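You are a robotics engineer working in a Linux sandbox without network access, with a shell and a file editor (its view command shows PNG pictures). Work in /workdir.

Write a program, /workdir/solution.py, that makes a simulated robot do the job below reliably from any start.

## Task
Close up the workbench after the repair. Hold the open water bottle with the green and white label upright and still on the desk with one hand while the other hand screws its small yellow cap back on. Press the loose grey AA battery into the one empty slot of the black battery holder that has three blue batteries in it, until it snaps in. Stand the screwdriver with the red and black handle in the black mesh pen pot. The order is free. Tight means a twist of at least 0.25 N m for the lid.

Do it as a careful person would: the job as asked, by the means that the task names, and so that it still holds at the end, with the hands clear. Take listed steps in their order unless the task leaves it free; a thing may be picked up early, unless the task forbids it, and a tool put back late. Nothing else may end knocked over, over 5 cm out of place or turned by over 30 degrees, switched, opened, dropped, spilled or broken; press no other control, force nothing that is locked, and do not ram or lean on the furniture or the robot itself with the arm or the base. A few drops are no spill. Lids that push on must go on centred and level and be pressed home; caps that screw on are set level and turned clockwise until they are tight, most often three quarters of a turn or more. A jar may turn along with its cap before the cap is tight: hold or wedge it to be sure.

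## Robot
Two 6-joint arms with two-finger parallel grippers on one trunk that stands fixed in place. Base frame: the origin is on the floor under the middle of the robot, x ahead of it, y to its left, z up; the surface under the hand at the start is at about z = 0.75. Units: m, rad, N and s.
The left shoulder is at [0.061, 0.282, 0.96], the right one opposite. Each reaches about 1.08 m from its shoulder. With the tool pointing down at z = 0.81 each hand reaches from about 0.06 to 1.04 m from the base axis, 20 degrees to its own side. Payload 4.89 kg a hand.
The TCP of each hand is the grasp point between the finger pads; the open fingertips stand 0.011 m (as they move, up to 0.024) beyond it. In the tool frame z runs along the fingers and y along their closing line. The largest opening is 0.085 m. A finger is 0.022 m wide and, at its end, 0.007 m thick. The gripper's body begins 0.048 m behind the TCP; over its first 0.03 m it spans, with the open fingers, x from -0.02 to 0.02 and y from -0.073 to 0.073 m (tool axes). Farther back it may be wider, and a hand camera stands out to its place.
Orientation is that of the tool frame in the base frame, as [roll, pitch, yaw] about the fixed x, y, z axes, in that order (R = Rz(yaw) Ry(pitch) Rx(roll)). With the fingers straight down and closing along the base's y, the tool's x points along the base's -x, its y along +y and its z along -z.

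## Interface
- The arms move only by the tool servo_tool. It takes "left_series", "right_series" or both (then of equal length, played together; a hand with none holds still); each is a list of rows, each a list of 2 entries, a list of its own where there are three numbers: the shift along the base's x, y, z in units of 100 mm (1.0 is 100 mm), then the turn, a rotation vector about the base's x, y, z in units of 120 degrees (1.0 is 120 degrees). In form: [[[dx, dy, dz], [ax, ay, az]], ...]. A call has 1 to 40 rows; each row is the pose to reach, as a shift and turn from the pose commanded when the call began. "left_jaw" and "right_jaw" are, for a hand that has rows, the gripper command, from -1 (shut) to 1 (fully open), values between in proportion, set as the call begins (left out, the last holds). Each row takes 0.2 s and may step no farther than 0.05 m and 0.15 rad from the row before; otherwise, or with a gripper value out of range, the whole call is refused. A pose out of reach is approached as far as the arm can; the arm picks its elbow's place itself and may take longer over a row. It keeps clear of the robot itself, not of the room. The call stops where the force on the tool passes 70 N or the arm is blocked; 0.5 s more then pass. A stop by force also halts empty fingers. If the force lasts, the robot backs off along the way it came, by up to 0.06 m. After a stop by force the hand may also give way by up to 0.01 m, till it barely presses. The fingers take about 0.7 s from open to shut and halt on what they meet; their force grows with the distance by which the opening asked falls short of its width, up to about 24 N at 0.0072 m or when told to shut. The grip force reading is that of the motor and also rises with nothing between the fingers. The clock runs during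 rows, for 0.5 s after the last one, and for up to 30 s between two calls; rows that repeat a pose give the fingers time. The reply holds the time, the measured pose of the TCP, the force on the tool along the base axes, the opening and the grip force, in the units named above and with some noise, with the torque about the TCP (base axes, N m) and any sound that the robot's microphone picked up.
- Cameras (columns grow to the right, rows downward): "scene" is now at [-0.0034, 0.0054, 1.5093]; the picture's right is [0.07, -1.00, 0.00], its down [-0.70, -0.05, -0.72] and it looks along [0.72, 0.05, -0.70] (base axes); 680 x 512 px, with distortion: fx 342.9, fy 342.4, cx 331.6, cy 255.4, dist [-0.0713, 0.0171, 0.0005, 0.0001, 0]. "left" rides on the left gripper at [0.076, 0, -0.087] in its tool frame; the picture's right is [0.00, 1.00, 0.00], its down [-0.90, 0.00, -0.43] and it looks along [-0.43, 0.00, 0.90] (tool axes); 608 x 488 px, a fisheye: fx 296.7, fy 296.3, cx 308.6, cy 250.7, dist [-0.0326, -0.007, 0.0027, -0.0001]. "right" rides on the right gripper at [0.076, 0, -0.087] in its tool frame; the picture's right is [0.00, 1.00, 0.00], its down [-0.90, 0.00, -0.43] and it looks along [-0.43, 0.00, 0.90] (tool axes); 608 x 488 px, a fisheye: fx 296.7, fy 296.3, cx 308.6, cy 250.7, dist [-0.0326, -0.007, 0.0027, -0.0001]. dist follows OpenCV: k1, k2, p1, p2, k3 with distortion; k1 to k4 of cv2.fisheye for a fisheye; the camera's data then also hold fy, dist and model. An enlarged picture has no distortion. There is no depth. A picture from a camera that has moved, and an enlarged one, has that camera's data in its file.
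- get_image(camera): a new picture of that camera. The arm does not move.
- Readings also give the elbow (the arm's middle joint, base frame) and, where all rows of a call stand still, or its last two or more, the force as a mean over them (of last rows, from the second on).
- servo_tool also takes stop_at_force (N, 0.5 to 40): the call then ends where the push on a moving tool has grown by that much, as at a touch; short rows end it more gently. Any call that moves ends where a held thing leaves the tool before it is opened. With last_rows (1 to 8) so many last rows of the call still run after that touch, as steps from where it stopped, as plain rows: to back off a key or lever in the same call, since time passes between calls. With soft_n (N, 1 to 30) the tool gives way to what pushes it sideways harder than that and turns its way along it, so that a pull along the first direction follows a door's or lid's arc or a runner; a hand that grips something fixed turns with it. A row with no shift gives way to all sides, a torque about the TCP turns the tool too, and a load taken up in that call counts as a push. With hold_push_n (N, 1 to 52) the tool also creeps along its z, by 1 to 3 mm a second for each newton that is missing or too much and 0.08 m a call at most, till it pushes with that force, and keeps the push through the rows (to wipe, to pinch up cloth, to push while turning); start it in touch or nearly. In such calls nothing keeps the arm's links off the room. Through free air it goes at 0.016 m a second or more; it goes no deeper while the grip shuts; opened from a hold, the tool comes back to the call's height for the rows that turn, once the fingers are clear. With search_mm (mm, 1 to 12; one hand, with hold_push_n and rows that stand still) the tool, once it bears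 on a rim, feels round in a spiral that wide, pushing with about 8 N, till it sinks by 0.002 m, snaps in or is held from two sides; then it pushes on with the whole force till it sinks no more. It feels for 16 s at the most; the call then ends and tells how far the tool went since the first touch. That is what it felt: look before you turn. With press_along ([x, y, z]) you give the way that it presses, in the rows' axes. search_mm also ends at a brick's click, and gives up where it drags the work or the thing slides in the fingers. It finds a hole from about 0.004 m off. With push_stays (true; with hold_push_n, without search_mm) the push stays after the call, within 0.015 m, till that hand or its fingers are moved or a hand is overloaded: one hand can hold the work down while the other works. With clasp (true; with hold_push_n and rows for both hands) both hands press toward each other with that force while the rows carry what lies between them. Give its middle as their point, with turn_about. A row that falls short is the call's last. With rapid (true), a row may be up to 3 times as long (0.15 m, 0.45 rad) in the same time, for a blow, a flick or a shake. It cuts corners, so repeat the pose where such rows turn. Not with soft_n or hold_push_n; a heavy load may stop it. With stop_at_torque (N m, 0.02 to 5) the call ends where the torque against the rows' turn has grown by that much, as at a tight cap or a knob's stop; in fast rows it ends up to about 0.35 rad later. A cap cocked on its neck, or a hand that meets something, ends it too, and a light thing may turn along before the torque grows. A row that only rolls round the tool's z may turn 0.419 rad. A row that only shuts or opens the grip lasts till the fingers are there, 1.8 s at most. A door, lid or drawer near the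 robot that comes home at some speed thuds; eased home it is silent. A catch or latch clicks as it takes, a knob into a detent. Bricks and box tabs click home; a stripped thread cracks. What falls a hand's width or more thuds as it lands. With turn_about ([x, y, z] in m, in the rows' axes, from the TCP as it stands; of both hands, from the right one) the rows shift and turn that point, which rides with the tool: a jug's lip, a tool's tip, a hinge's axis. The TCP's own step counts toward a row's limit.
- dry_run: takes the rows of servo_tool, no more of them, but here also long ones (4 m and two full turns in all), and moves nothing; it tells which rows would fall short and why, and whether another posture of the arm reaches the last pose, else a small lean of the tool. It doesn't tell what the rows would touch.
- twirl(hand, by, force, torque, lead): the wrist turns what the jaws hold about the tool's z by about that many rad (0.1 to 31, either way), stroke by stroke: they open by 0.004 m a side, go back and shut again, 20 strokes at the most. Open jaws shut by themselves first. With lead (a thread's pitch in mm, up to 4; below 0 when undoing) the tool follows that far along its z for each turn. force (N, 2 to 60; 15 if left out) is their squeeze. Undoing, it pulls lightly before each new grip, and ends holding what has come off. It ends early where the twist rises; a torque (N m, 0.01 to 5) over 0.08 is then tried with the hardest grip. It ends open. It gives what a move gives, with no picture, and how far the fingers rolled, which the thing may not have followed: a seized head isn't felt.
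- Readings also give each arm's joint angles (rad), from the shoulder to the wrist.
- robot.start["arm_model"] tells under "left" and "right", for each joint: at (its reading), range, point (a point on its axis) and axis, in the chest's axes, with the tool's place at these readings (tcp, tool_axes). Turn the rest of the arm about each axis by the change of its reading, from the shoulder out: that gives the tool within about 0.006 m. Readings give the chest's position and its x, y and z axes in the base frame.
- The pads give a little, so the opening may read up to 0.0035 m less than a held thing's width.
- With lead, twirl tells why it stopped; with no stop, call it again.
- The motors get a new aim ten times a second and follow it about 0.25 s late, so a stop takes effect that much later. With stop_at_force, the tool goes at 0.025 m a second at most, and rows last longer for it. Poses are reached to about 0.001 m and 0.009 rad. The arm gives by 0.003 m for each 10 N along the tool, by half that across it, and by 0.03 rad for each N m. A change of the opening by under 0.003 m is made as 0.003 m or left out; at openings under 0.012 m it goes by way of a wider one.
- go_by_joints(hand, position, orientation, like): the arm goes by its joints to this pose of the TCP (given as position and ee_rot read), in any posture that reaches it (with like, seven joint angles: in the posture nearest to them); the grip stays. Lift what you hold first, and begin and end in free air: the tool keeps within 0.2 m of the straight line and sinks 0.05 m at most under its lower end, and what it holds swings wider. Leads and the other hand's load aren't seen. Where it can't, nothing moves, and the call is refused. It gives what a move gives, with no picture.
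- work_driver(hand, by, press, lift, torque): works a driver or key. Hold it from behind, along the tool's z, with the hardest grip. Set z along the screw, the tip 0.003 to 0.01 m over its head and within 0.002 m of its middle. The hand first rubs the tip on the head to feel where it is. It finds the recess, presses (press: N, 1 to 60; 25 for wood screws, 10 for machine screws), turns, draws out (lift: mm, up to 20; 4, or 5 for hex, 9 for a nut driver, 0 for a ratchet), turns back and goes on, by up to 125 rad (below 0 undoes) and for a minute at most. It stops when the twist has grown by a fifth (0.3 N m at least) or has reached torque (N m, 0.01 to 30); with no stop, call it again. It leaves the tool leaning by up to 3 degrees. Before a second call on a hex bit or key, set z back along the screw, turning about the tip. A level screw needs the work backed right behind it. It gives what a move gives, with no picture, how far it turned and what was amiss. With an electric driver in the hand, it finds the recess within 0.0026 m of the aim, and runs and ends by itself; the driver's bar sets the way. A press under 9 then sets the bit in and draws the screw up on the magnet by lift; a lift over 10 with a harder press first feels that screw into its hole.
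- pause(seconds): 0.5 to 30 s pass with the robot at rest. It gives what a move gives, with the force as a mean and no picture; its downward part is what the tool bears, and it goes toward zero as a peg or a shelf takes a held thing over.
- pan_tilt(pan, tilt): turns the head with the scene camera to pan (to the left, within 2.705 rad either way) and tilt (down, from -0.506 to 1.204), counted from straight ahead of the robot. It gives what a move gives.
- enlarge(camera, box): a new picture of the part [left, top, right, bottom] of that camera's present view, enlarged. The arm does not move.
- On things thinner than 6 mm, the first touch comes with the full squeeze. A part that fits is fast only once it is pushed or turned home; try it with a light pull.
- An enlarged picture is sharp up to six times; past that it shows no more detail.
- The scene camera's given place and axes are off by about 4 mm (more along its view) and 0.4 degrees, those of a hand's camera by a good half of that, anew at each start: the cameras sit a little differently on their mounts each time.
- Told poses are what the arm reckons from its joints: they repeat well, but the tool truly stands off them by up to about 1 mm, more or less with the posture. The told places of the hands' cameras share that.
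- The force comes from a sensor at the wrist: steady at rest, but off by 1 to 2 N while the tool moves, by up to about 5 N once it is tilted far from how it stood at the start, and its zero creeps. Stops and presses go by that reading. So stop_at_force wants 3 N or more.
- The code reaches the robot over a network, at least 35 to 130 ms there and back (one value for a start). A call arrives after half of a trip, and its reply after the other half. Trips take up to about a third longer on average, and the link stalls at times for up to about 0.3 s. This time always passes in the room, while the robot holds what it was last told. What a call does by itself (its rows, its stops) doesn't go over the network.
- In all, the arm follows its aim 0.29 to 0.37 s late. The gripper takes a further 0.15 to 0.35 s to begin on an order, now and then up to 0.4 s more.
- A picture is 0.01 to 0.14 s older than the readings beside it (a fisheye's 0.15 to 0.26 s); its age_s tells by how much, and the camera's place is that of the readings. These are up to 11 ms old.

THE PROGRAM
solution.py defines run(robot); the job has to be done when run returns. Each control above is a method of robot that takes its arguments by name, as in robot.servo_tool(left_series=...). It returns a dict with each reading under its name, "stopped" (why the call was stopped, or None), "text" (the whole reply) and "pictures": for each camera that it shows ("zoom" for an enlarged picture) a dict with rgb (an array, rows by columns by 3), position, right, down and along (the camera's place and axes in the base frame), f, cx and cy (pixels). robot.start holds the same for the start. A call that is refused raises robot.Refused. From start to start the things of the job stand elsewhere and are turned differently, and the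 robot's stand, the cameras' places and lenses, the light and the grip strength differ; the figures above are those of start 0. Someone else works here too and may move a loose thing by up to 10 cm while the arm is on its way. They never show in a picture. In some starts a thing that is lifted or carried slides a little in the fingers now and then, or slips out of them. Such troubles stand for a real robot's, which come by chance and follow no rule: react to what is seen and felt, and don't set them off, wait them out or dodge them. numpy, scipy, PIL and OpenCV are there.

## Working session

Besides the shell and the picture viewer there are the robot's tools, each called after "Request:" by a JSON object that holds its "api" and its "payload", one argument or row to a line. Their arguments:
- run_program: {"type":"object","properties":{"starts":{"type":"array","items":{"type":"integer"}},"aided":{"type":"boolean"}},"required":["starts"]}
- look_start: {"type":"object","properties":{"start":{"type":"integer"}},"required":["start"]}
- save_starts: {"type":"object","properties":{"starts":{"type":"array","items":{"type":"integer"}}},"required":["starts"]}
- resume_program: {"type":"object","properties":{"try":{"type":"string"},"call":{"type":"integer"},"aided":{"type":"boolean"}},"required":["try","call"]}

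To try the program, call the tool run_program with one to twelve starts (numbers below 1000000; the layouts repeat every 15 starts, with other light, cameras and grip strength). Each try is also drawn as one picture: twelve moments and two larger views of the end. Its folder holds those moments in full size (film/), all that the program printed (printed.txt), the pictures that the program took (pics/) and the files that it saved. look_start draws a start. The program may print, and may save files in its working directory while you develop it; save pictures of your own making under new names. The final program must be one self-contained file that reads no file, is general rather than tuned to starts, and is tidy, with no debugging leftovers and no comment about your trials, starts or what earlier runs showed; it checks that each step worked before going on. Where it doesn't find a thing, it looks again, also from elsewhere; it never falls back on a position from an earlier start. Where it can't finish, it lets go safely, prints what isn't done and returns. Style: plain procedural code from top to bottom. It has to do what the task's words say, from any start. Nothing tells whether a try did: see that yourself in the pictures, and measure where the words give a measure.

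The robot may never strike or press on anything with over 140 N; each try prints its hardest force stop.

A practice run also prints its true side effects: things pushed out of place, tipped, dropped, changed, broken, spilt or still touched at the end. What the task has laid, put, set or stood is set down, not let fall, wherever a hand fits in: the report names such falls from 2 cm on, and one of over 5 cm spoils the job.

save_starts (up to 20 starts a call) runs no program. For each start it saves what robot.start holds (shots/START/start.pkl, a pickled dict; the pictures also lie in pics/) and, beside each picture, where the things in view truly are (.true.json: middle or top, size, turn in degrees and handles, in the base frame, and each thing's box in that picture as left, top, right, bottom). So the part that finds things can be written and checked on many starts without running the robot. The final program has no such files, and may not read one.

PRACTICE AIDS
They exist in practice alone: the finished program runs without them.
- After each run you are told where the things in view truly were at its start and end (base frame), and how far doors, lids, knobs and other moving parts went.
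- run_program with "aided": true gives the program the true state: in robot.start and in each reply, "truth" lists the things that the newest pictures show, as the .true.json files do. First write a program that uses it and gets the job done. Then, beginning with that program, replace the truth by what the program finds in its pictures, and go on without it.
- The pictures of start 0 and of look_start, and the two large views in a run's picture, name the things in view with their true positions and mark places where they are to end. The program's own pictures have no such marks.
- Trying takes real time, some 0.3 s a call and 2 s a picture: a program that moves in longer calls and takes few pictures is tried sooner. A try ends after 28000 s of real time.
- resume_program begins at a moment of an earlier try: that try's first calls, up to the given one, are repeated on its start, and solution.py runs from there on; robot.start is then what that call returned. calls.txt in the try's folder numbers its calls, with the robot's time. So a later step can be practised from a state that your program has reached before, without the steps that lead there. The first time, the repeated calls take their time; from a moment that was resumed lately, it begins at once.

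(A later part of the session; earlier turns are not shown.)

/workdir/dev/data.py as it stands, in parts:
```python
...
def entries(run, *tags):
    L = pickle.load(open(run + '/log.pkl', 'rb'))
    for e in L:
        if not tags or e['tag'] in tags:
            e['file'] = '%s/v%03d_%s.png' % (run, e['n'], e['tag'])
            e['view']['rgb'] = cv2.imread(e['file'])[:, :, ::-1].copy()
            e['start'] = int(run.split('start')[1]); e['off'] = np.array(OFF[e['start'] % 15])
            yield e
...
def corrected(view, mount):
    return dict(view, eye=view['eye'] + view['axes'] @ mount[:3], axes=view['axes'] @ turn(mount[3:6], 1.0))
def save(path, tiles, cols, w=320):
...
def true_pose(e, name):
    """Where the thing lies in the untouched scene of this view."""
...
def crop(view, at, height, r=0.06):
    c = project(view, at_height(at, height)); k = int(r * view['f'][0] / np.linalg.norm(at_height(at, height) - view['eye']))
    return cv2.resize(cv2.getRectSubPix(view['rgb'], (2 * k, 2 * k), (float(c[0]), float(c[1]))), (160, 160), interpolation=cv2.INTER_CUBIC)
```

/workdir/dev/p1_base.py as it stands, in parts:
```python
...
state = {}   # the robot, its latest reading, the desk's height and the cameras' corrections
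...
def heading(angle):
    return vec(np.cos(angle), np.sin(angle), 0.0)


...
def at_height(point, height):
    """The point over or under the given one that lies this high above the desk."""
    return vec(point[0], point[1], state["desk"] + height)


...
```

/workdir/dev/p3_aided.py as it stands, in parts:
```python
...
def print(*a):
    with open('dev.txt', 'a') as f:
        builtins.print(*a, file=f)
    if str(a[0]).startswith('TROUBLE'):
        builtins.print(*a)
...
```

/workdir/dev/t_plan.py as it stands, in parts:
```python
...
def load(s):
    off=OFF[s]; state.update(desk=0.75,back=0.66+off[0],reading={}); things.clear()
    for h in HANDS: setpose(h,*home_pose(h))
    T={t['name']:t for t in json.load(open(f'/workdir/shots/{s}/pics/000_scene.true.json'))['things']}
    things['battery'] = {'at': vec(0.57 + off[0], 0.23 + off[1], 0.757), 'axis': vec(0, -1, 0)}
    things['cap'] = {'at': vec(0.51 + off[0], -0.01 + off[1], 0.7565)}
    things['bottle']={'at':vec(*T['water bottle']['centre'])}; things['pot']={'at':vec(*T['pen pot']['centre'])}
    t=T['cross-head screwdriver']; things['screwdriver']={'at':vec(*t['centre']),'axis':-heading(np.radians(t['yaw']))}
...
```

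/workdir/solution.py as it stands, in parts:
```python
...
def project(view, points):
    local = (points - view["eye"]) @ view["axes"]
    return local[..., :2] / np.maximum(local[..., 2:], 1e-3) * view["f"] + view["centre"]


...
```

```bash
cd /workdir && cat dev/p4_jobs.py
```

```text
# ---------------------------------------------------------------- taking and putting down

WIDTH = {"cap": 2 * CAP_RADIUS, "battery": 2 * CELL_RADIUS, "screwdriver": 0.021}


def choose(hand, options, opening, around, load=()):
    """Of options (cost, poses), the one that best trades room against cost: its worth, room and poses."""
    best = (-np.inf, -1.0, None)
    for cost, poses in sorted(options, key=lambda option: option[0]):
        room = 0.03
        for place in poses:
            if room - cost <= best[0]:
                break
            room = min(room, clearance(hand, *place, opening, around, load))
        if room - cost > best[0]:
            best = (room - cost, room, poses)
    return best


def wrist_cost(hand, p, frame):
    """A slight liking for postures with the wrist near the middle of its range."""
    posture = arm_posture(hand, p, frame)
    return 1.0 if posture is None else 0.0005 * abs(posture[0][5]) + 0.002 * abs(np.cos(posture[0][4]))


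def look_from_above(hand, name):
    """Bring the hand's camera over a thing and place it exactly."""
    height = {"bottle": 0.30, "pot": 0.27, "holder": 0.12}[name]
    for _ in range(3):
        above = at_height(things[name]["at"], height)
        frames = [tool_frame(side) for side in np.radians(np.arange(0, 360, 20))]
        options = [(wrist_cost(hand, above, frame), [(above, frame)]) for frame in frames]
        _, room, poses = choose(hand, options, FULL_OPENING, surroundings(hand, clutter=name != "holder"))
        require(room > 0, f"the {hand} hand cannot get over the {name}")
        travel(hand, *poses[0], clutter=name != "holder")
        if not sight(hand, name, wide=True):
            search(name)
        elif level_distance(things[name]["at"], above) < 0.03:
            return
    require(False, f"the {name} was not found from close by")


def grasp_options(hand, name):
    """Ways to take a thing off the desk, each with the poses that lead in."""
    thing = things[name]
    point = thing["at"]
    if name == "cap":
        ways = [(side, lean, 0.0005 * abs(lean)) for side in np.radians(np.arange(0, 360, 15))
                for lean in (0, 10, -10, 20, -20, 30)]
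    elif name == "battery":
        ways = [(bearing(sign * thing["axis"]), lean, 0.002 * (sign > 0) + 0.0004 * abs(lean))
                for sign in (-1, 1) for lean in (0, 12, -12, 30, 40, 50, 60)]
    else:
        point = point - 0.050 * thing["axis"]
        ways = [(bearing(thing["axis"]), lean, 0.0004 * abs(40 - lean)) for lean in (50, 40, 30, 15, 0)]
        ways += [(bearing(-thing["axis"]), lean, 0.0004 * (45 + lean)) for lean in (-25, -15, 0)]
    options = []
    for side, lean, cost in ways:
        for roll in (0.0, 0.2, -0.2) if name == "screwdriver" else (0.0,):
            frame = turn(heading(side), roll) @ tool_frame(side, np.radians(lean))
            corner = 0.011 * abs(frame[2, 0]) + (WIDTH[name] / 2 + 0.014) * abs(frame[2, 1])
            depth = (point[2] - state["desk"] - 0.0025 - corner) / -frame[2, 2]
            p = point + frame[:, 2] * (depth - finger_reach(WIDTH[name]))
            poses = [(p - frame[:, 2] * back, frame) for back in (0.0, 0.04, 0.08)]
            options.append((cost + 0.08 * abs(roll) + wrist_cost(hand, p, frame), poses))
    return options


def plan_grasp(hand, name):
    return choose(hand, grasp_options(hand, name), WIDTH[name] + 0.02, surroundings(hand, ignore=[name]))


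def holds(hand, name):
    return abs(reading(hand, "opening") - WIDTH[name]) < 0.005 and reading(hand, "grip_force") > 8


def held_in(p, frame, thing):
    """A thing's middle and axis in the tool's frame, once the fingers have centred it."""
    between = vec(1, 0, 1)
    return {"at": frame.T @ (thing["at"] - p) * between, "axis": unit(frame.T @ thing.get("axis", UP) * between)}


def pick_up(hand, name):
    """Take a thing off the desk and lift it a little; gives its place and axis in the tool's frame."""
    set_jaw(hand, WIDTH[name] + 0.02)
    for _ in range(5):
        _, room, poses = plan_grasp(hand, name)
        print('plan', name, hand, 'room %.3f' % room, 'tool z', np.round(poses[0][1][:, 2], 2))
        require(room > 0, f"there is no room to take the {name}")
        travel(hand, *poses[-1])
        expected = things[name]["at"]
        if not sight(hand, name, wide=True):
            search(name)
        elif level_distance(things[name]["at"], expected) < 0.01:
            break
    else:
        require(False, f"the {name} was not found from close by")
    p, frame = plan_grasp(hand, name)[2][0]
    settle(hand, p - 0.025 * frame[:, 2], frame)
    require(not feel_towards(hand, p, force=6.0, step=0.005), f"the fingers met something beside the {name}")
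    set_jaw(hand, 0.0)
    require(holds(hand, name), f"the fingers missed the {name}")
    p, frame = pose(hand)
    held = held_in(p, frame, things[name])
    move(hand, p + 0.025 * UP, step=0.008)
    require(holds(hand, name), f"the {name} slipped out")
    return held


def load_of(name, held):
    """A held thing as balls in the tool's frame."""
    half, radius = {"cap": (0.0, 0.018), "battery": (0.018, 0.009), "screwdriver": (0.063, 0.011)}[name]
    return [np.append(held["at"] + along * held["axis"], radius) for along in np.linspace(-half, half, 7)]


def pose_for(held, at, axis, spin):
    """The tool's pose that brings a held thing to a place and axis, turned about that axis by spin."""
    start = tool_frame(np.pi)
    frame = turn(axis, spin) @ Rotation.align_vectors([axis], [start @ held["axis"]])[0].as_matrix() @ start
    return at - frame @ held["at"], frame


def level_pose(held, at, axis):
    """The tool's pose that brings a held battery to a place and axis, its fingers at one height."""
    across = np.cross(UP, axis) * -np.sign(held["axis"][0])
    in_tool = np.column_stack([held["axis"], vec(0, 1, 0), np.cross(held["axis"], vec(0, 1, 0))])
    frame = np.column_stack([axis, -across, np.cross(axis, -across)]) @ in_tool.T
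    if frame[2, 2] > 0:
        frame = turn(axis, np.pi) @ frame
    return at - frame @ held["at"], frame


def withdraw(hand, distance):
    p, frame = pose(hand)
    move(hand, p - distance * frame[:, 2], step=0.012)


def move_aside(hand, name, held):
    """Lay a held thing on the nearest open stretch of desk between it and the other things."""
    p, frame = pose(hand)
    here = p + frame @ held["at"]
    around = surroundings(hand, ignore=[name])
    options = []
    for other in state["first_seen"]:
        for share in np.linspace(0.1, 1.0, 10):
            shift = (other - here) * share * vec(1, 1, 0)
            spot = at_height(here + shift, 0.025)
            options.append((0.02 * np.linalg.norm(shift), [(p + shift, frame), (spot, tool_frame(bearing(frame[:, 0])))]))
    _, room, poses = choose(hand, options, WIDTH[name] + 0.02, around)
    travel(hand, *poses[0], ignore=[name], load=load_of(name, held), step=0.02)
    require(feel_towards(hand, poses[0][0] - 0.04 * UP), "the desk was not felt")
    p, frame = pose(hand)
    things[name]["at"] = p + frame @ held["at"]
    move(hand, p + 0.002 * UP)
    set_jaw(hand, WIDTH[name] + 0.012)
    withdraw(hand, 0.05)


# ---------------------------------------------------------------- the bottle's cap


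def hold_options(hand):
    options = []
    for side in np.radians(np.arange(0, 360, 10)):
        for dip in np.radians([14, 21, 28]):
            for camera_up in (False, True):
                frame = tool_frame(side, np.pi / 2 - dip)
                if not camera_up:
                    frame = frame * vec(-1, -1, 1)
                p = at_height(things["bottle"]["at"], 0.11) - 0.003 * heading(side)
                poses = [(p - back * heading(side), frame) for back in (0.0, 0.04, 0.075)]
                poses.append((poses[-1][0] + 0.12 * UP, frame))
                options.append((wrist_cost(hand, p, frame) + 0.005 * camera_up * dip + 0.005 * dip, poses))
    return options


def plan_hold(hand):
    around = surroundings(hand, ignore=["bottle", "cap"])
    over_neck = at_height(things["bottle"]["at"], BOTTLE_HEIGHT + 0.015)
    capping = [body_balls(OTHER[hand], over_neck, tool_frame(side), 0.04) for side in np.radians(np.arange(0, 360, 45))]
    around["other"] = np.vstack([balls[4:23] for balls in capping] + [capping[0]])
    return choose(hand, hold_options(hand), FULL_OPENING, around)


def hold_bottle(hand):
    set_jaw(hand, FULL_OPENING)
    for _ in range(4):
        _, room, poses = plan_hold(hand)
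        print('plan hold', hand, 'room %.3f' % room, 'tool z', np.round(poses[0][1][:, 2], 2), 'x', np.round(poses[0][1][:, 0], 2), np.round(arm_posture(hand, *poses[0])[0], 2))
        require(room > 0, "there is no room to hold the bottle")
        travel(hand, *poses[2], ignore=["cap"])
        expected = things["bottle"]["at"]
        if not sight(hand, "bottle", wide=True):
            search("bottle")
        elif level_distance(things["bottle"]["at"], expected) < 0.004:
            break
    else:
        require(False, "the bottle was not found from close by")
    p, frame = poses[0]
    require(not feel_towards(hand, p, force=4.0, step=0.005), "the hand met something beside the bottle")
    settle(hand, p, frame)
    set_jaw(hand, 2 * BOTTLE_RADIUS + 0.003)
    opening = set_jaw(hand, 2 * BOTTLE_RADIUS - 0.009)
    print('hold', opening, reading(hand, 'grip_force'))
    require(opening > 2 * BOTTLE_RADIUS - 0.007, "the fingers missed the bottle")


def let_go_of_bottle(hand):
    set_jaw(hand, 2 * BOTTLE_RADIUS + 0.003)
    set_jaw(hand, FULL_OPENING)
    p, frame = pose(hand)
    move(hand, p - 0.075 * heading(bearing(frame[:, 2])), step=0.01)


def cap_bottle():
    look_from_above("right", "bottle")
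    go_home("right")
    plans = {hand: plan_hold(hand)[0] for hand in HANDS}
    print('hold plans', plans)
    steady = "left" if plans["left"] > plans["right"] - 0.008 else "right"
    hand = OTHER[steady]
    held = pick_up(hand, "cap")
    held = in_hand(hand, "cap", held)
    load = load_of("cap", held)
    wait = at_height(things["bottle"]["at"] + vec(0, 0.15 * SIDE[hand], 0), 0.33)
    travel(hand, wait, tool_frame(np.pi), ignore=["cap"], load=load, step=0.02)
    require(holds(hand, "cap"), "the cap slipped out")
    hold_bottle(steady)
    require(holds(hand, "cap"), "the cap slipped out")
    around = surroundings(hand, ignore=["cap", "bottle"])
    options = []
    for spin in np.radians(np.arange(0, 360, 20)):
        poses = [pose_for(held, at_height(things["bottle"]["at"], BOTTLE_HEIGHT + up), UP, spin) for up in (0.0, 0.06)]
        options.append((wrist_cost(hand, *poses[0]), poses))
    _, room, poses = choose(hand, options, WIDTH["cap"], around)
    travel(hand, *poses[1], ignore=["cap"], load=load, step=0.02)
    sight(hand, "bottle")
    held = in_hand(hand, "cap", held)
    require(holds(hand, "cap"), "the cap slipped out")
    frame = poses[0][1]
    neck = at_height(things["bottle"]["at"], BOTTLE_HEIGHT)
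    settle(hand, neck + 0.012 * UP - frame @ held["at"], frame)
    held = in_hand(hand, "cap", held)
    touched = feel_towards(hand, neck - 0.008 * UP - frame @ held["at"], step=0.001)
    print('cap touch', touched, pose(hand)[0] + frame @ held["at"])
    hold_still(hand, 3, hold_push_n=5)
    print('cap pushed', pose(hand)[0] + frame @ held["at"])
    set_jaw(hand, WIDTH["cap"] + 0.012)
    withdraw(hand, 0.05)
    keep('seated', hand_view(hand, neck, 0.04)); print(true_of('cap'))
    keep('seated_head', head_view(neck, 0.1))
    upright = tool_frame(bearing(frame[:, 0]))
    grip = neck + UP * (finger_reach(WIDTH["cap"]) - 0.004)
    settle(hand, grip + 0.02 * UP, upright)
    settle(hand, grip, upright)
    for _ in range(3):
        reply = command("twirl", hand=hand, by=7.0, force=24, torque=0.36, lead=3.0)
        print({k: v for k, v in reply.items() if k not in ('text', 'truth', 'pictures') and not k.startswith(('left', 'right', 'chest'))}, pose(hand)[0])
        if reply["stopped"]:
            break
    rest = reading(hand, "torque"), reading(steady, "torque")
    set_jaw(hand, 0.0)
    p, frame = pose(hand)
    for _ in range(12):
        here, facing = pose(hand)
        play(hand, [(here, turn(UP, -0.008) @ facing)] * 3)
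        print('final twist', np.round(reading(hand, "torque") - rest[0], 2), np.round(reading(steady, "torque") - rest[1], 2), np.round(Rotation.from_matrix(pose(hand)[1] @ frame.T).as_rotvec()[2], 3))
        if reading(hand, "torque")[2] - rest[0][2] > 0.31:
            break
    set_jaw(hand, WIDTH["cap"] + 0.016)
    withdraw(hand, 0.06)
    keep('capped', hand_view(hand, neck, 0.04)); print(true_of('cap'), true_of('bottle'))
    del things["cap"]
    go_home(hand)
    let_go_of_bottle(steady)
    go_home(steady)


# ---------------------------------------------------------------- the battery


def fit_battery():
    hand = "left" if things["holder"]["at"][1] > 0 else "right"
    set_jaw(hand, FULL_OPENING)
    look_from_above(hand, "holder")
    travel(hand, *home_pose(hand), clutter=False)
    held = pick_up(hand, "battery")
    if abs(held["axis"][2]) > 0.3:
        move_aside(hand, "battery", held)
        held = pick_up(hand, "battery")
    held = in_hand(hand, "battery", held)
    load = load_of("battery", held)
    slot = things["holder"]
    p, frame = level_pose(held, at_height(slot["at"], 0.07), slot["axis"])
    p = p - 0.035 * heading(bearing(frame[:, 0]))
    lifted = pose(hand)[0]
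    move(hand, vec(lifted[0], lifted[1], p[2]))
    travel(hand, p, frame, ignore=["battery"], clutter=False, load=load, step=0.02)
    require(holds(hand, "battery"), "the battery slipped out")
    sight(hand, "holder")
    held = in_hand(hand, "battery", held)
    slot = things["holder"]
    p, frame = level_pose(held, at_height(slot["at"], 0.035), slot["axis"])
    settle(hand, p + 0.01 * UP, frame)
    settle(hand, p, frame)
    held = in_hand(hand, "battery", held)
    require(feel_towards(hand, p - 0.022 * UP, step=0.001), "the holder was not felt")
    p = pose(hand)[0]
    print('battery touch', p + frame @ held["at"])
    move(hand, p + 0.001 * UP)
    set_jaw(hand, WIDTH["battery"] + 0.008)
    move(hand, p + 0.06 * UP)
    keep('laid', hand_view(hand, slot["at"], 0.06)); print(true_of('battery', slot["at"]))
    set_jaw(hand, 0.0)
    upright = tool_frame(bearing(frame[:, 0]))
    settle(hand, at_height(slot["at"], 0.032 + finger_reach(0.0)), upright)
    require(feel_towards(hand, at_height(slot["at"], 0.015 + finger_reach(0.0)), step=0.001), "the battery was not felt")
    print('press from', pose(hand)[0][2] - finger_reach(0.0))
    reply = hold_still(hand, 10, hold_push_n=16)
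    print('pressed', pose(hand)[0][2] - finger_reach(0.0), reading(hand, 'force'))
    move(hand, at_height(slot["at"], 0.11))
    keep('pressed', hand_view(hand, slot["at"], 0.06)); print(true_of('battery', slot["at"]))
    del things["battery"]
    travel(hand, *home_pose(hand), clutter=False)


# ---------------------------------------------------------------- the screwdriver


def pot_options(hand, held):
    options = []
    floor = at_height(things["pot"]["at"], 0.004)
    rim = np.array([[floor[0], floor[1], POT_RADIUS, POT_HEIGHT]])
    for side in np.radians(np.arange(0, 360, 45)):
        axis = -(UP * np.cos(0.22) + heading(side) * np.sin(0.22))
        for spin in np.radians(np.arange(0, 360, 20)):
            p, frame = pose_for(held, floor - axis * DRIVER_LENGTH / 2, axis, spin)
            poses = [(p, frame), (p + 0.06 * UP, frame), (p - 0.05 * frame[:, 2], frame), (p + 0.125 * UP, frame)]
            if gap_to_posts(hand_balls(p, frame, 0.045), rim) > 0.004:
                options.append((wrist_cost(hand, p, frame) + 0.01 * (1 + frame[2, 2]), poses))
    return options


def plan_pot(hand, held):
    return choose(hand, pot_options(hand, held), 0.045, surroundings(hand, ignore=["screwdriver", "pot"]))


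def screwdriver_worth(hand):
    """How well a hand could both take the screwdriver and stand it in the pot."""
    worth, _, poses = plan_grasp(hand, "screwdriver")
    return min(worth, plan_pot(hand, held_in(*poses[0], things["screwdriver"]))[0])


def stand_screwdriver():
    hand = "left" if screwdriver_worth("left") > screwdriver_worth("right") + 0.005 else "right"
    look_from_above(hand, "pot")
    held = pick_up(hand, "screwdriver")
    held = in_hand(hand, "screwdriver", held)
    load = load_of("screwdriver", held)
    for _ in range(3):
        _, room, poses = plan_pot(hand, held)
        print('plan pot room %.3f' % room, np.round(poses[0][1][:, 2], 2), np.round(arm_posture(hand, *poses[0])[0], 2))
        travel(hand, *poses[-1], ignore=["screwdriver"], load=load, step=0.02)
        require(holds(hand, "screwdriver"), "the screwdriver slipped out")
        expected = things["pot"]["at"]
        sight(hand, "pot", wide=True)
        if level_distance(expected, things["pot"]["at"]) < 0.004:
            break
    held = in_hand(hand, "screwdriver", held)
    keep('held_head', head_view(pose(hand)[0] - 0.07 * UP, 0.15))
    p, frame = poses[0]
    touched = feel_towards(hand, p - 0.015 * UP, step=0.005)
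    print('pot touch', touched, pose(hand)[0] - p)
    held = in_hand(hand, "screwdriver", held)
    set_jaw(hand, WIDTH["screwdriver"] + 0.004)
    set_jaw(hand, WIDTH["screwdriver"] + 0.025)
    withdraw(hand, 0.06)
    keep('stood', hand_view(hand, at_height(things["pot"]["at"], 0.08), 0.1)); print(true_of('screwdriver'), true_of('pot'))
    del things["screwdriver"]
    things["pot"]["sticks_out"] = 0.05
    go_home(hand)
    keep('stood_head', head_view(at_height(things["pot"]["at"], 0.08), 0.15))


def run(robot):
    state.update(robot=robot, reading=robot.start, desk=0.75, back=0.45,
                 mount={camera: np.zeros(6) for camera in HANDS + ("scene",)})
    for hand in HANDS:
        go_home(hand)
    survey()
    state["first_seen"] = [thing["at"] for name, thing in things.items() if name != "holder"]
    for hand in HANDS:
        calibrate(hand)
        go_home(hand)
    for job in (cap_bottle, fit_battery, stand_screwdriver):
        try:
            job()
        except RuntimeError as trouble:
            print("TROUBLE", trouble, state["reading"]["time_s"])
            command('pause', seconds=3); command('get_image', camera='scene'); command('get_image', camera='left'); command('get_image', camera='right')
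            keep('trouble', head_view(at_height((0.45, 0.0), 0.0), 0.4)); print([true_of(n) for n in NAMES])
            return
```

```bash
cd /workdir && cat dev/p3_aided.py dev/data.py /tmp/cal.py /tmp/ev.py dev/x_head.py
```

```text
import pickle
LOG = []
import builtins
def print(*a):
    with open('dev.txt', 'a') as f:
        builtins.print(*a, file=f)
    if str(a[0]).startswith('TROUBLE'):
        builtins.print(*a)
_command = command
def command(name, **arguments):
    reply = _command(name, **arguments)
    if 'truth' in reply and reply.get('pictures'):
        state['truth'] = reply['truth']
    if 'left_position' in reply:
        notes = [l for l in reply['text'].split('\n') if not l.startswith(('left', 'right', 'chest', 'head', 'time_s'))]
        if notes or reply['stopped']:
            print('   t=%.1f' % reply['time_s'], name, [n[:110] for n in notes])
    return reply

NAMES = {'bottle': 'water bottle', 'cap': 'lid', 'pot': 'pen pot', 'screwdriver': 'cross-head screwdriver', 'battery': 'AA battery', 'holder': "spare holder's second slot"}
def true_of(name, near=None):
    ts = [t for t in state['truth'] if t['name'] == NAMES[name]]
    if near is not None:
        ts.sort(key=lambda t: np.linalg.norm(np.array(t['centre']) - near))
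    return {k: v for k, v in ts[0].items() if k in ('name', 'centre', 'yaw', 'tilt')} if ts else None

def as_thing(name, t):
    thing = {'at': np.array(t['centre'], float)}
    if name in ('battery', 'holder'):
        thing['axis'] = heading(np.radians(t['yaw']))
    if name == 'screwdriver':
        thing['axis'] = -heading(np.radians(t['yaw']))
    return thing

def keep(tag, view):
    LOG.append(dict(tag=tag, view={k: v for k, v in view.items() if k != 'rgb'}, truth=state['truth'], poses={h: pose(h) for h in HANDS}, opening={h: float(reading(h, 'opening')) for h in HANDS}, time=state['reading']['time_s'], n=len(LOG)))
    cv2.imwrite('v%03d_%s.png' % (len(LOG) - 1, tag), view['rgb'][:, :, ::-1])
    pickle.dump(LOG, open('log.pkl', 'wb'))

FIXED = {'target box': (0.783, -0.12), "spare holder's second slot": (0.922, 0.373), 'adapter cord': (0.655, 0.234), 'opened glue stick pack': (0.775, 0.349)}
def survey():
    for spot in ((0.42, -0.30), (0.42, 0.15), (0.80, 0.30)):
        keep('survey', head_view(at_height(spot, 0.03), 0.30))
    if 'offset' not in state:
        t = [t for t in state['robot'].start['truth'] if t['name'] in FIXED][0]
        off = state['offset'] = np.round((np.array(t['centre'][:2]) - FIXED[t['name']]) * 20) / 20
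        state['back'] = 0.66 + off[0]
        things['battery'] = {'at': vec(0.57 + off[0], 0.23 + off[1], 0.757), 'axis': vec(0, -1, 0)}
        things['cap'] = {'at': vec(0.51 + off[0], -0.01 + off[1], 0.7565)}
        things['holder'] = {'at': vec(0.9217 + off[0], 0.3727 + off[1], 0.76), 'axis': heading(np.radians(122))}
        print('offset', off)
    for name in ('bottle', 'pot', 'screwdriver'):
        if name in things or 'surveyed' not in state:
            things[name] = as_thing(name, true_of(name))
    state['surveyed'] = True

def calibrate(hand):
    spot = vec(state['back'] - 0.08, 0.22 * SIDE[hand], state['desk'])
    for side, lean in ((180, 0), (110, 0), (250, 0), (180, -22), (180, 15)):
        frame = tool_frame(np.radians(side), np.radians(lean))
        look = frame @ LENS_AXES[:, 2]
        eye = spot - look * 0.36 / -look[2]
        travel(hand, eye - frame @ LENS_PLACE, frame)
        keep('cal_' + hand, hand_view(hand, spot - look * 0 + frame[:, 0] * 0.06, 0.17))

def sight(hand, name, wide=False):
    if name in ('cap', 'battery', 'holder'):
        command('get_image', camera=hand)
    if wide:
        keep('wide_' + name, hand_view(hand, things[name]['at'], 0.16))
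    t = true_of(name, things[name]['at'])
    if t is not None and np.linalg.norm(np.array(t['centre']) - things[name]['at']) < 0.15 and wide:
        if np.linalg.norm(np.array(t['centre']) - things[name]['at']) > 0.004:
            print('MOVED', name, things[name]['at'], t)
        things[name] = as_thing(name, t)
    at = at_height(things[name]['at'], 0.2) if name == 'bottle' else things[name]['at']
    keep('near_' + name, hand_view(hand, at, {'bottle': 0.04, 'cap': 0.04, 'pot': 0.1, 'screwdriver': 0.1, 'battery': 0.045, 'holder': 0.06}[name]))
    t = true_of(name, things[name]['at'])
    if t is None or np.linalg.norm(np.array(t['centre']) - things[name]['at']) > 0.15:
        print('NOT SEEN', name)
        return False
    if np.linalg.norm(np.array(t['centre']) - things[name]['at']) > 0.004:
        print('MOVED', name, things[name]['at'], t)
    things[name] = as_thing(name, t)
    return True

def search(name):
    for hand in HANDS:
        go_home(hand)
    survey()

def in_hand(hand, name, held):
    p, frame = pose(hand)
    keep('held_' + name, hand_view(hand, p + frame @ held['at'], 0.1 if name == 'screwdriver' else 0.04))
    t = true_of(name, p + frame @ held['at'])
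    if t is None or np.linalg.norm(np.array(t['centre']) - p) > 0.1:
        command('get_image', camera=hand)
        t = true_of(name, p + frame @ held['at'])
    now = frame.T @ (np.array(t['centre']) - p)
    axis = frame @ held['axis']
    print('t=%.1f' % state['reading']['time_s'], 'HELD', name, 'expected', np.round(held['at'] * 1000, 1), 'true', np.round(now * 1000, 1), 'tilt', t['tilt'], 'yaw', t['yaw'], 'expected axis elev %.1f yaw %.1f' % (np.degrees(np.arcsin(axis[2])), np.degrees(bearing(axis))), 'opening', reading(hand, 'opening'))
    return held
import pickle, glob, cv2, numpy as np, sys
exec(open('/workdir/dev/p1_base.py').read()); exec(open('/workdir/dev/p2_cam.py').read())
state.update(desk=0.75, back=0.5, mount={c: np.zeros(6) for c in ('left', 'right', 'scene')})
OFF = {0:(0,0),2:(0,0),11:(0,0),12:(0,0),14:(0,0),1:(-.1,-.1),3:(-.15,0),4:(-.15,-.05),5:(-.15,-.05),6:(-.15,-.05),8:(-.15,-.05),7:(-.2,-.05),9:(-.2,-.05),13:(-.2,-.05),10:(-.1,-.05)}
NAMES = {'bottle': 'water bottle', 'cap': 'lid', 'pot': 'pen pot', 'screwdriver': 'cross-head screwdriver', 'battery': 'AA battery', 'holder': "spare holder's second slot"}
def entries(run, *tags):
    L = pickle.load(open(run + '/log.pkl', 'rb'))
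    for e in L:
        if not tags or e['tag'] in tags:
            e['file'] = '%s/v%03d_%s.png' % (run, e['n'], e['tag'])
            e['view']['rgb'] = cv2.imread(e['file'])[:, :, ::-1].copy()
            e['start'] = int(run.split('start')[1]); e['off'] = np.array(OFF[e['start'] % 15])
            yield e
def truth(e, name, near=None):
    ts = [t for t in e['truth'] if t['name'] == NAMES[name]]
    if near is not None:
        ts.sort(key=lambda t: np.linalg.norm(np.array(t['centre']) - near))
    return ts[0] if ts else None
def corrected(view, mount):
    return dict(view, eye=view['eye'] + view['axes'] @ mount[:3], axes=view['axes'] @ turn(mount[3:6], 1.0))
def save(path, tiles, cols, w=320):
    ims = []
    for t in tiles:
        t = np.asarray(t)
        if t.dtype != np.uint8: t = np.clip(t * 255, 0, 255).astype(np.uint8)
        if t.ndim == 2: t = np.dstack([t] * 3)
        ims.append(cv2.resize(t, (w, int(round(t.shape[0] * w / t.shape[1]))), interpolation=cv2.INTER_AREA))
    h = max(i.shape[0] for i in ims)
    W = np.zeros((h * ((len(ims) + cols - 1) // cols), w * cols, 3), np.uint8)
    for k, i in enumerate(ims):
        W[h * (k // cols):h * (k // cols) + i.shape[0], w * (k % cols):w * (k % cols + 1)] = i
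    cv2.imwrite(path, W[:, :, ::-1])
exec(open('/workdir/dev/p3_see.py').read())
def true_pose(e, name):
    """Where the thing lies in the untouched scene of this view."""
    off = vec(*e['off'], 0)
    if name == 'holder': return vec(0.9217, 0.3727, 0.76) + off, 122
    if name == 'battery':
        t = truth(e, name, vec(0.57, 0.23, 0.757) + off)
        if t is None or t['centre'][2] > 0.7585 or t['centre'][0] > 0.66 + off[0]: return vec(0.57, 0.23, 0.757) + off, -90
    t = truth(e, name, vec(0.57, 0.23, 0.757) + off if name == 'battery' else None)
    if t is None: return (vec(0.51, -0.01, 0.7565) + off, 0) if name == 'cap' else (None, None)
    return np.array(t['centre'], float), t['yaw'] + 180 * (name == 'screwdriver')
def responses(view, name, at, angle, pitch=0.0005):
    border = int(SPAN[name] / pitch) + 1
    xs, ys = np.meshgrid(*[np.arange(-border, border + 1) * pitch * 1000] * 2)
    u, v = xs * np.cos(angle) + ys * np.sin(angle), ys * np.cos(angle) - xs * np.sin(angle)
    out = []
    for colour, height, inside, outside, c in MARKS[name]:
        flat = np.nan_to_num(level_map(view, colours(view)[colour], at, border, pitch, height / 1000))
        A = flat[inside(u, v) > 0]
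        if outside:
            B = flat[outside(u, v) > 0]
            d = A.mean() - B.mean()
            out.append((d, d / np.sqrt(d * d + 2 * A.var() + 2 * B.var() + 1e-9)))
        else: out.append((A.mean(), 1))
    return np.array(out)
def crop(view, at, height, r=0.06):
    c = project(view, at_height(at, height)); k = int(r * view['f'][0] / np.linalg.norm(at_height(at, height) - view['eye']))
    return cv2.resize(cv2.getRectSubPix(view['rgb'], (2 * k, 2 * k), (float(c[0]), float(c[1]))), (160, 160), interpolation=cv2.INTER_CUBIC)
exec(open('/workdir/dev/data.py').read())
import time, itertools
def flat_map(view, image, corner, size, pitch, z):
    xs, ys = np.meshgrid(corner[0] + pitch * np.arange(size[0]), corner[1] + pitch * np.arange(size[1]))
    px = project(view, np.dstack([xs, ys, np.full_like(xs, z)])).astype(np.float32)
    return cv2.remap(image, px[..., 0], px[..., 1], cv2.INTER_LINEAR, borderValue=np.nan)

def matches(views, spot):
    pitch, n = 0.0005, 800
    corner = spot[:2] - pitch * n / 2
    maps = []
    for v in views:
        g = np.log(v['rgb'].astype(np.float32).sum(2) + 20)
        m = flat_map(v, g, corner, (n, n), pitch, 0.75)
        maps.append(cv2.GaussianBlur(m, (0, 0), 1.0) - cv2.GaussianBlur(m, (0, 0), 4.0))
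    found = []
    R, S = 24, 22
    for i, j in itertools.combinations(range(len(views)), 2):
        for r in range(R + S, n - R - S, 32):
            for c in range(R + S, n - R - S, 32):
                a, b = maps[i][r - R:r + R, c - R:c + R], maps[j][r - R - S:r + R + S, c - R - S:c + R + S]
                if np.isnan(a.sum() + b.sum()): continue
                s = cv2.matchTemplate(b, a, cv2.TM_CCOEFF_NORMED)
                _, best, _, (u, w) = cv2.minMaxLoc(s)
                if best > 0.6 and 0 < u < 2 * S and 0 < w < 2 * S:
                    du = (s[w, u - 1] - s[w, u + 1]) / (2 * (s[w, u - 1] + s[w, u + 1] - 2 * best))
                    dw = (s[w - 1, u] - s[w + 1, u]) / (2 * (s[w - 1, u] + s[w + 1, u] - 2 * best))
                    pa = vec(*(corner + pitch * vec(c - .5, r - .5)), 0.75); pb = pa + pitch * vec(u + du - S, w + dw - S, 0)
                    found.append([i, j, *project(views[i], pa), *project(views[j], pb)])
    return np.array(found)

def solve(views, F, desk_sigma):
    I, J = F[:, 0].astype(int), F[:, 1].astype(int)
    def res(x):
        vs = [corrected(v, x[:6]) for v in views]
        A, B = np.zeros((len(F), 3)), np.zeros((len(F), 3))
        for k, v in enumerate(vs):
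            A[I == k] = on_level(v, F[I == k, 2:4], 0.75 + x[6]); B[J == k] = on_level(v, F[J == k, 4:6], 0.75 + x[6])
        return (A - B)[:, :2].ravel() / 0.0005
    w = np.sqrt(len(F)) / 3
    f = lambda x: np.r_[res(x), w * x / np.array([.003] * 3 + [.005] * 3 + [desk_sigma]) * 0.3]
    r = least_squares(f, np.zeros(7), loss='soft_l1', x_scale=0.002)
    r = least_squares(f, r.x, loss='cauchy', x_scale=0.002)
    return r.x, np.median(np.abs(res(np.zeros(7)))) * .5, np.median(np.abs(res(r.x))) * .5
out = pickle.load(open('/tmp/mounts.pkl','rb'))
for run in sorted(glob.glob('/workdir/runs/01[5]_*')):
    for hand in HANDS:
        es = list(entries(run, 'cal_' + hand)); views = [e['view'] for e in es]
        spot = vec(0.66 + es[0]['off'][0] - 0.08, 0.22 * SIDE[hand], 0.75)
        t = time.time(); F = matches(views, spot)
        for ds in (0.0002,):
            x, r0, r1 = solve(views, F, ds)
            if ds < .001: out[run, hand] = x
            tool = LENS_AXES @ x[:3]
            print(run[-7:], hand, len(F), 'tool mm', np.round(tool * 1000, 1), 'deg', np.round(np.degrees(x[3:6]), 2), 'desk %.1f' % (x[6] * 1000), 'res %.2f -> %.2f' % (r0, r1), '%.1fs' % (time.time() - t))
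pickle.dump(out, open('/tmp/mounts.pkl', 'wb'))
exec(open('/workdir/dev/data.py').read())
import time
M = pickle.load(open('/tmp/mounts.pkl','rb'))
names = sys.argv[1].split(',')
for name in names:
  for kind in sys.argv[2].split(','):
    hits, miss, false = [], [], []
    t0=time.time(); n=0
    for run in sorted(glob.glob('/workdir/runs/' + ('015_*' if kind in ('survey','tour') else '007_*'))):
        for e in entries(run, kind+'_'+name, kind):
            cam=e['view']['camera']; v = corrected(e['view'], M[run, cam]) if cam!='scene' else e['view']
            state['desk']=0.75+(M[run,cam][6] if cam!='scene' else 0)
            at, yaw = true_pose(e, name)
            if at is None: continue
            px = project(v, at_height(at, MARKS[name][0][1]/1000)); h,w = v['rgb'].shape[:2]
            vis = 45<px[0]<w-45 and 45<px[1]<h-45
            mid = at+vec(.004,-.003,0) if kind in('near','wide') else on_level(v, v['centre'], .75+MARKS[name][0][1]/1000)
            s, th = detect(v, name, mid, {'near':0.015,'wide':0.12}.get(kind,0.28)); n+=1
            d = (th['at']-at)[:2]*1000; k=1+(name!='battery'); da = (np.degrees(bearing(th['axis']))-yaw+90*k)%(180*k)-90*k
            tag='%d.%d'%(e['start'],e['n'])
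            if np.linalg.norm(d)<(25 if cam=='scene' else 10): hits.append((s, tag, np.linalg.norm(d), abs(da)*(name in TURNS)))
            else:
                false.append((s, tag + ('b' if th['at'][0] > 0.67+e['off'][0] else '')))
                if vis: miss.append(tag)
    hits.sort(); false.sort(reverse=True)
    print(name, kind, '%.1fs'%((time.time()-t0)/max(n,1)), len(hits), 'hits', ' '.join('%s:%.2f'%(h[1],h[0]) for h in hits[:4]), 'med %.2f'%np.median([h[0] for h in hits] or [0]), 'err med %.1f max %.1f ang %.0f'%(np.median([h[2] for h in hits] or [0]), max([h[2] for h in hits] or [0]), max([h[3] for h in hits] or [0])), '| false', ' '.join('%s:%.2f'%(f[1],f[0]) for f in false[:3]), '| miss', ' '.join(miss), flush=True)

def begin(robot, off):
    state.update(robot=robot, reading=robot.start, desk=0.75, back=0.66 + off[0],
                 mount={camera: np.zeros(6) for camera in HANDS + ("scene",)})
    pics = {}
    for cam in ('scene', 'left', 'right'):
        pics.update(command('get_image', camera=cam)['pictures'])
    robot.start['pictures'] = pics
    things['holder'] = {'at': vec(0.9217 + off[0], 0.3727 + off[1], 0.76), 'axis': heading(np.radians(122))}
```

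View /workdir/start0/pics/000_scene.png

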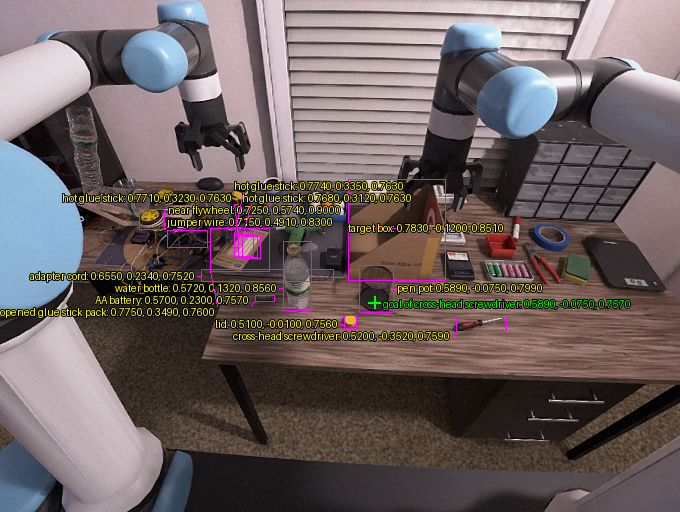

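```bash
cd /workdir && cat solution.py | tail -50; ls runs; ls runs/015_start18 | head -50; python - <<'E'
exec(open('/workdir/dev/data.py').read())
M = pickle.load(open('/tmp/mounts.pkl','rb'))
tiles=[]
for run in sorted(glob.glob('runs/015_*')):
    row=[]
    for e in entries(run,'survey','tour'):
        v=e['view']; cam=v['camera']
        if cam!='scene': v=corrected(v,M['/workdir/'+run,cam])
        at,_=true_pose(e,'holder')
        px=project(v,at); h,w=v['rgb'].shape[:2]
        if 45<px[0]<w-45 and 45<px[1]<h-45:
            row.append(crop(v,at,0.016,0.07))
    tiles+= (row+[np.zeros((160,160,3),np.uint8)]*4)[:4]
save('/tmp/a.png',tiles,8,160)
E
```

```text
            print('MOVED', name, things[name]['at'], t)
        things[name] = as_thing(name, t)
    at = at_height(things[name]['at'], 0.2) if name == 'bottle' else things[name]['at']
    keep('near_' + name, hand_view(hand, at, {'bottle': 0.04, 'cap': 0.04, 'pot': 0.1, 'screwdriver': 0.1, 'battery': 0.045, 'holder': 0.06}[name]))
    t = true_of(name, things[name]['at'])
    if t is None or np.linalg.norm(np.array(t['centre']) - things[name]['at']) > 0.15:
        print('NOT SEEN', name)
        return False
    if np.linalg.norm(np.array(t['centre']) - things[name]['at']) > 0.004:
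        print('MOVED', name, things[name]['at'], t)
    things[name] = as_thing(name, t)
    return True

def search(name):
    for hand in HANDS:
        go_home(hand)
    survey()

def in_hand(hand, name, held):
    p, frame = pose(hand)
    keep('held_' + name, hand_view(hand, p + frame @ held['at'], 0.1 if name == 'screwdriver' else 0.04))
    t = true_of(name, p + frame @ held['at'])
    if t is None or np.linalg.norm(np.array(t['centre']) - p) > 0.1:
        command('get_image', camera=hand)
        t = true_of(name, p + frame @ held['at'])
    now = frame.T @ (np.array(t['centre']) - p)
    axis = frame @ held['axis']
    print('t=%.1f' % state['reading']['time_s'], 'HELD', name, 'expected', np.round(held['at'] * 1000, 1), 'true', np.round(now * 1000, 1), 'tilt', t['tilt'], 'yaw', t['yaw'], 'expected axis elev %.1f yaw %.1f' % (np.degrees(np.arcsin(axis[2])), np.degrees(bearing(axis))), 'opening', reading(hand, 'opening'))
    return held

def run(robot):
    state.update(robot=robot, reading=robot.start, desk=0.75, back=0.45,
                 mount={camera: np.zeros(6) for camera in HANDS + ("scene",)})
    for hand in HANDS:
        go_home(hand)
    truth = {}
    for x, y in ((0.40, -0.5), (0.40, -0.1), (0.40, 0.3), (0.72, 0.3), (0.72, -0.1), (0.72, -0.5)):
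        keep('survey', head_view(at_height((x, y), 0.0), 0.24))
    t = [t for t in state['robot'].start['truth'] if t['name'] in FIXED][0]
    off = np.round((np.array(t['centre'][:2]) - FIXED[t['name']]) * 20) / 20
    state['back'] = 0.66 + off[0]
    for name in ('bottle', 'pot', 'screwdriver'):
        things[name] = as_thing(name, true_of(name))
    for hand in HANDS:
        calibrate(hand)
        for y in (0.12, 0.42):
            travel(hand, at_height((state['back'] + 0.02, y * SIDE[hand]), 0.36), tool_frame(np.pi))
            for x in (-0.13, 0.22):
                keep('tour', hand_view(hand, at_height((state['back'] + x, y * SIDE[hand]), 0.0), 0.22))
        go_home(hand)
002_start0
003_start0
004_start0
005_start0
006_start0
007_start0
007_start1
007_start6
007_start7
007_start8
007_start9
008_start8
009_start8
010_start8
011_start8
012_start8
013_start8
014_start7
015_start17
015_start18
015_start19
015_start20
015_start22
015_start25
015_start28
calls.txt
film
film.png
log.pkl
pics
printed.txt
solution.py
v000_survey.png
v001_survey.png
v002_survey.png
v003_survey.png
v004_survey.png
v005_survey.png
v006_cal_left.png
v007_cal_left.png
v008_cal_left.png
v009_cal_left.png
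v010_cal_left.png
v011_tour.png
v012_tour.png
v013_tour.png
v014_tour.png
v015_cal_right.png
v016_cal_right.png
v017_cal_right.png
v018_cal_right.png
v019_cal_right.png
v020_tour.png
v021_tour.png
v022_tour.png
v023_tour.png
```

View /tmp/a.png

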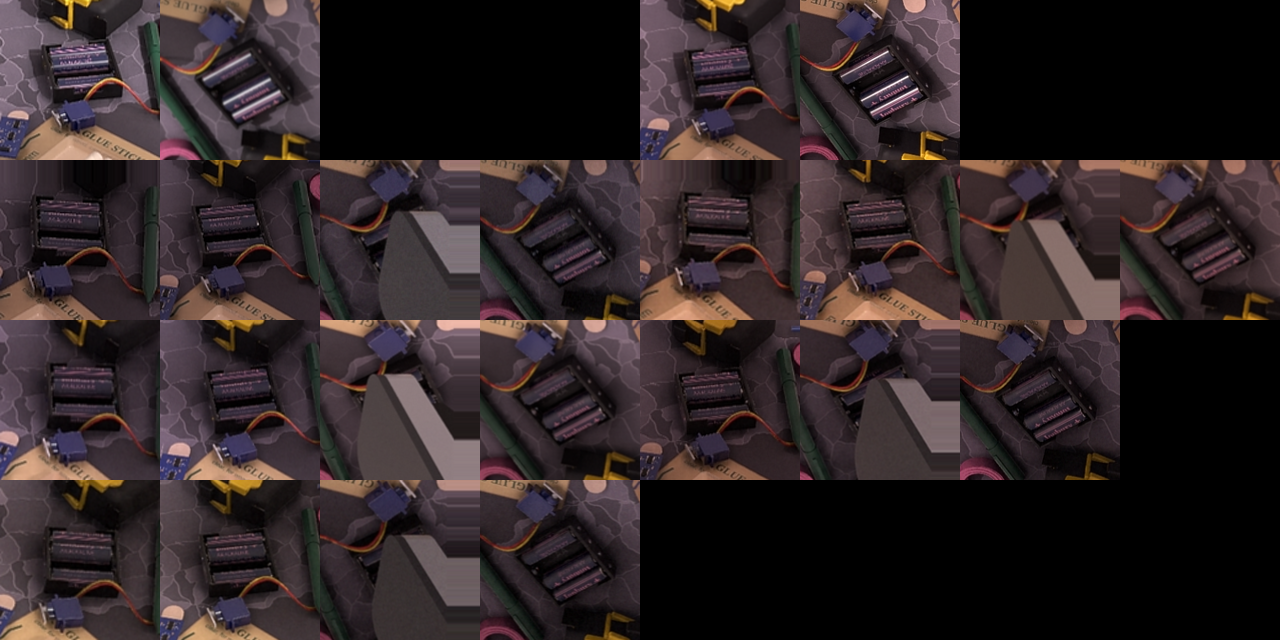

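View /workdir/runs/015_start18/v014_tour.png

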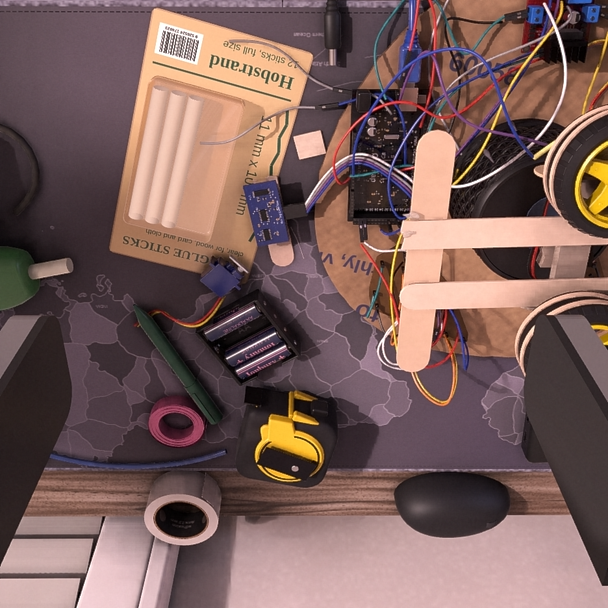

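```bash
cd /workdir && cat > /tmp/h1.py <<'E'
exec(open('/workdir/dev/data.py').read())
M = pickle.load(open('/tmp/mounts.pkl','rb'))
def patch(v, at, ang, h, half=0.06, pitch=0.0005):
    s=np.arange(-half,half+1e-9,pitch); U,V=np.meshgrid(s,s)
    P=at_height(at,h)+U[...,None]*heading(ang)+V[...,None]*heading(ang+np.pi/2)
    return cv2.remap(v['rgb'].astype(np.float32), project(v,P).astype(np.float32), None, cv2.INTER_LINEAR)
tiles=[]
for run,tags in [(r,('tour',)) for r in sorted(glob.glob('/workdir/runs/015_*'))]+[(r,('wide_holder','near_holder')) for r in sorted(glob.glob('/workdir/runs/007_*'))[:3]]:
    for e in entries(run,*tags):
        if e['tag']=='tour' and e['n']!=14: continue
        if e['tag']!='tour' and e['n']>28: continue
        v=e['view']; cam=v['camera']; v=corrected(v,M[run,cam]); state['desk']=.75+M[run,cam][6]
        at,_=true_pose(e,'holder')
        p=patch(v,at,np.radians(122),0.016)
        lg=np.log(cv2.GaussianBlur(p,(0,0),1.5)+2)
        a,b=lg[...,0]-lg[...,1],lg[...,2]-lg[...,1]
        tiles.append([p.astype(np.uint8), np.clip((lg[...,1]-1.5)/3.5,0,1), np.clip(0.5+(b-np.median(b))*1.2,0,1)])
print(len(tiles))
tiles=tiles[:12]
save('/tmp/a.png',[t[k] for half in (tiles[:6],tiles[6:]) for k in range(3) for t in half],6,200)
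E
python /tmp/h1.py
```

```text
11
```

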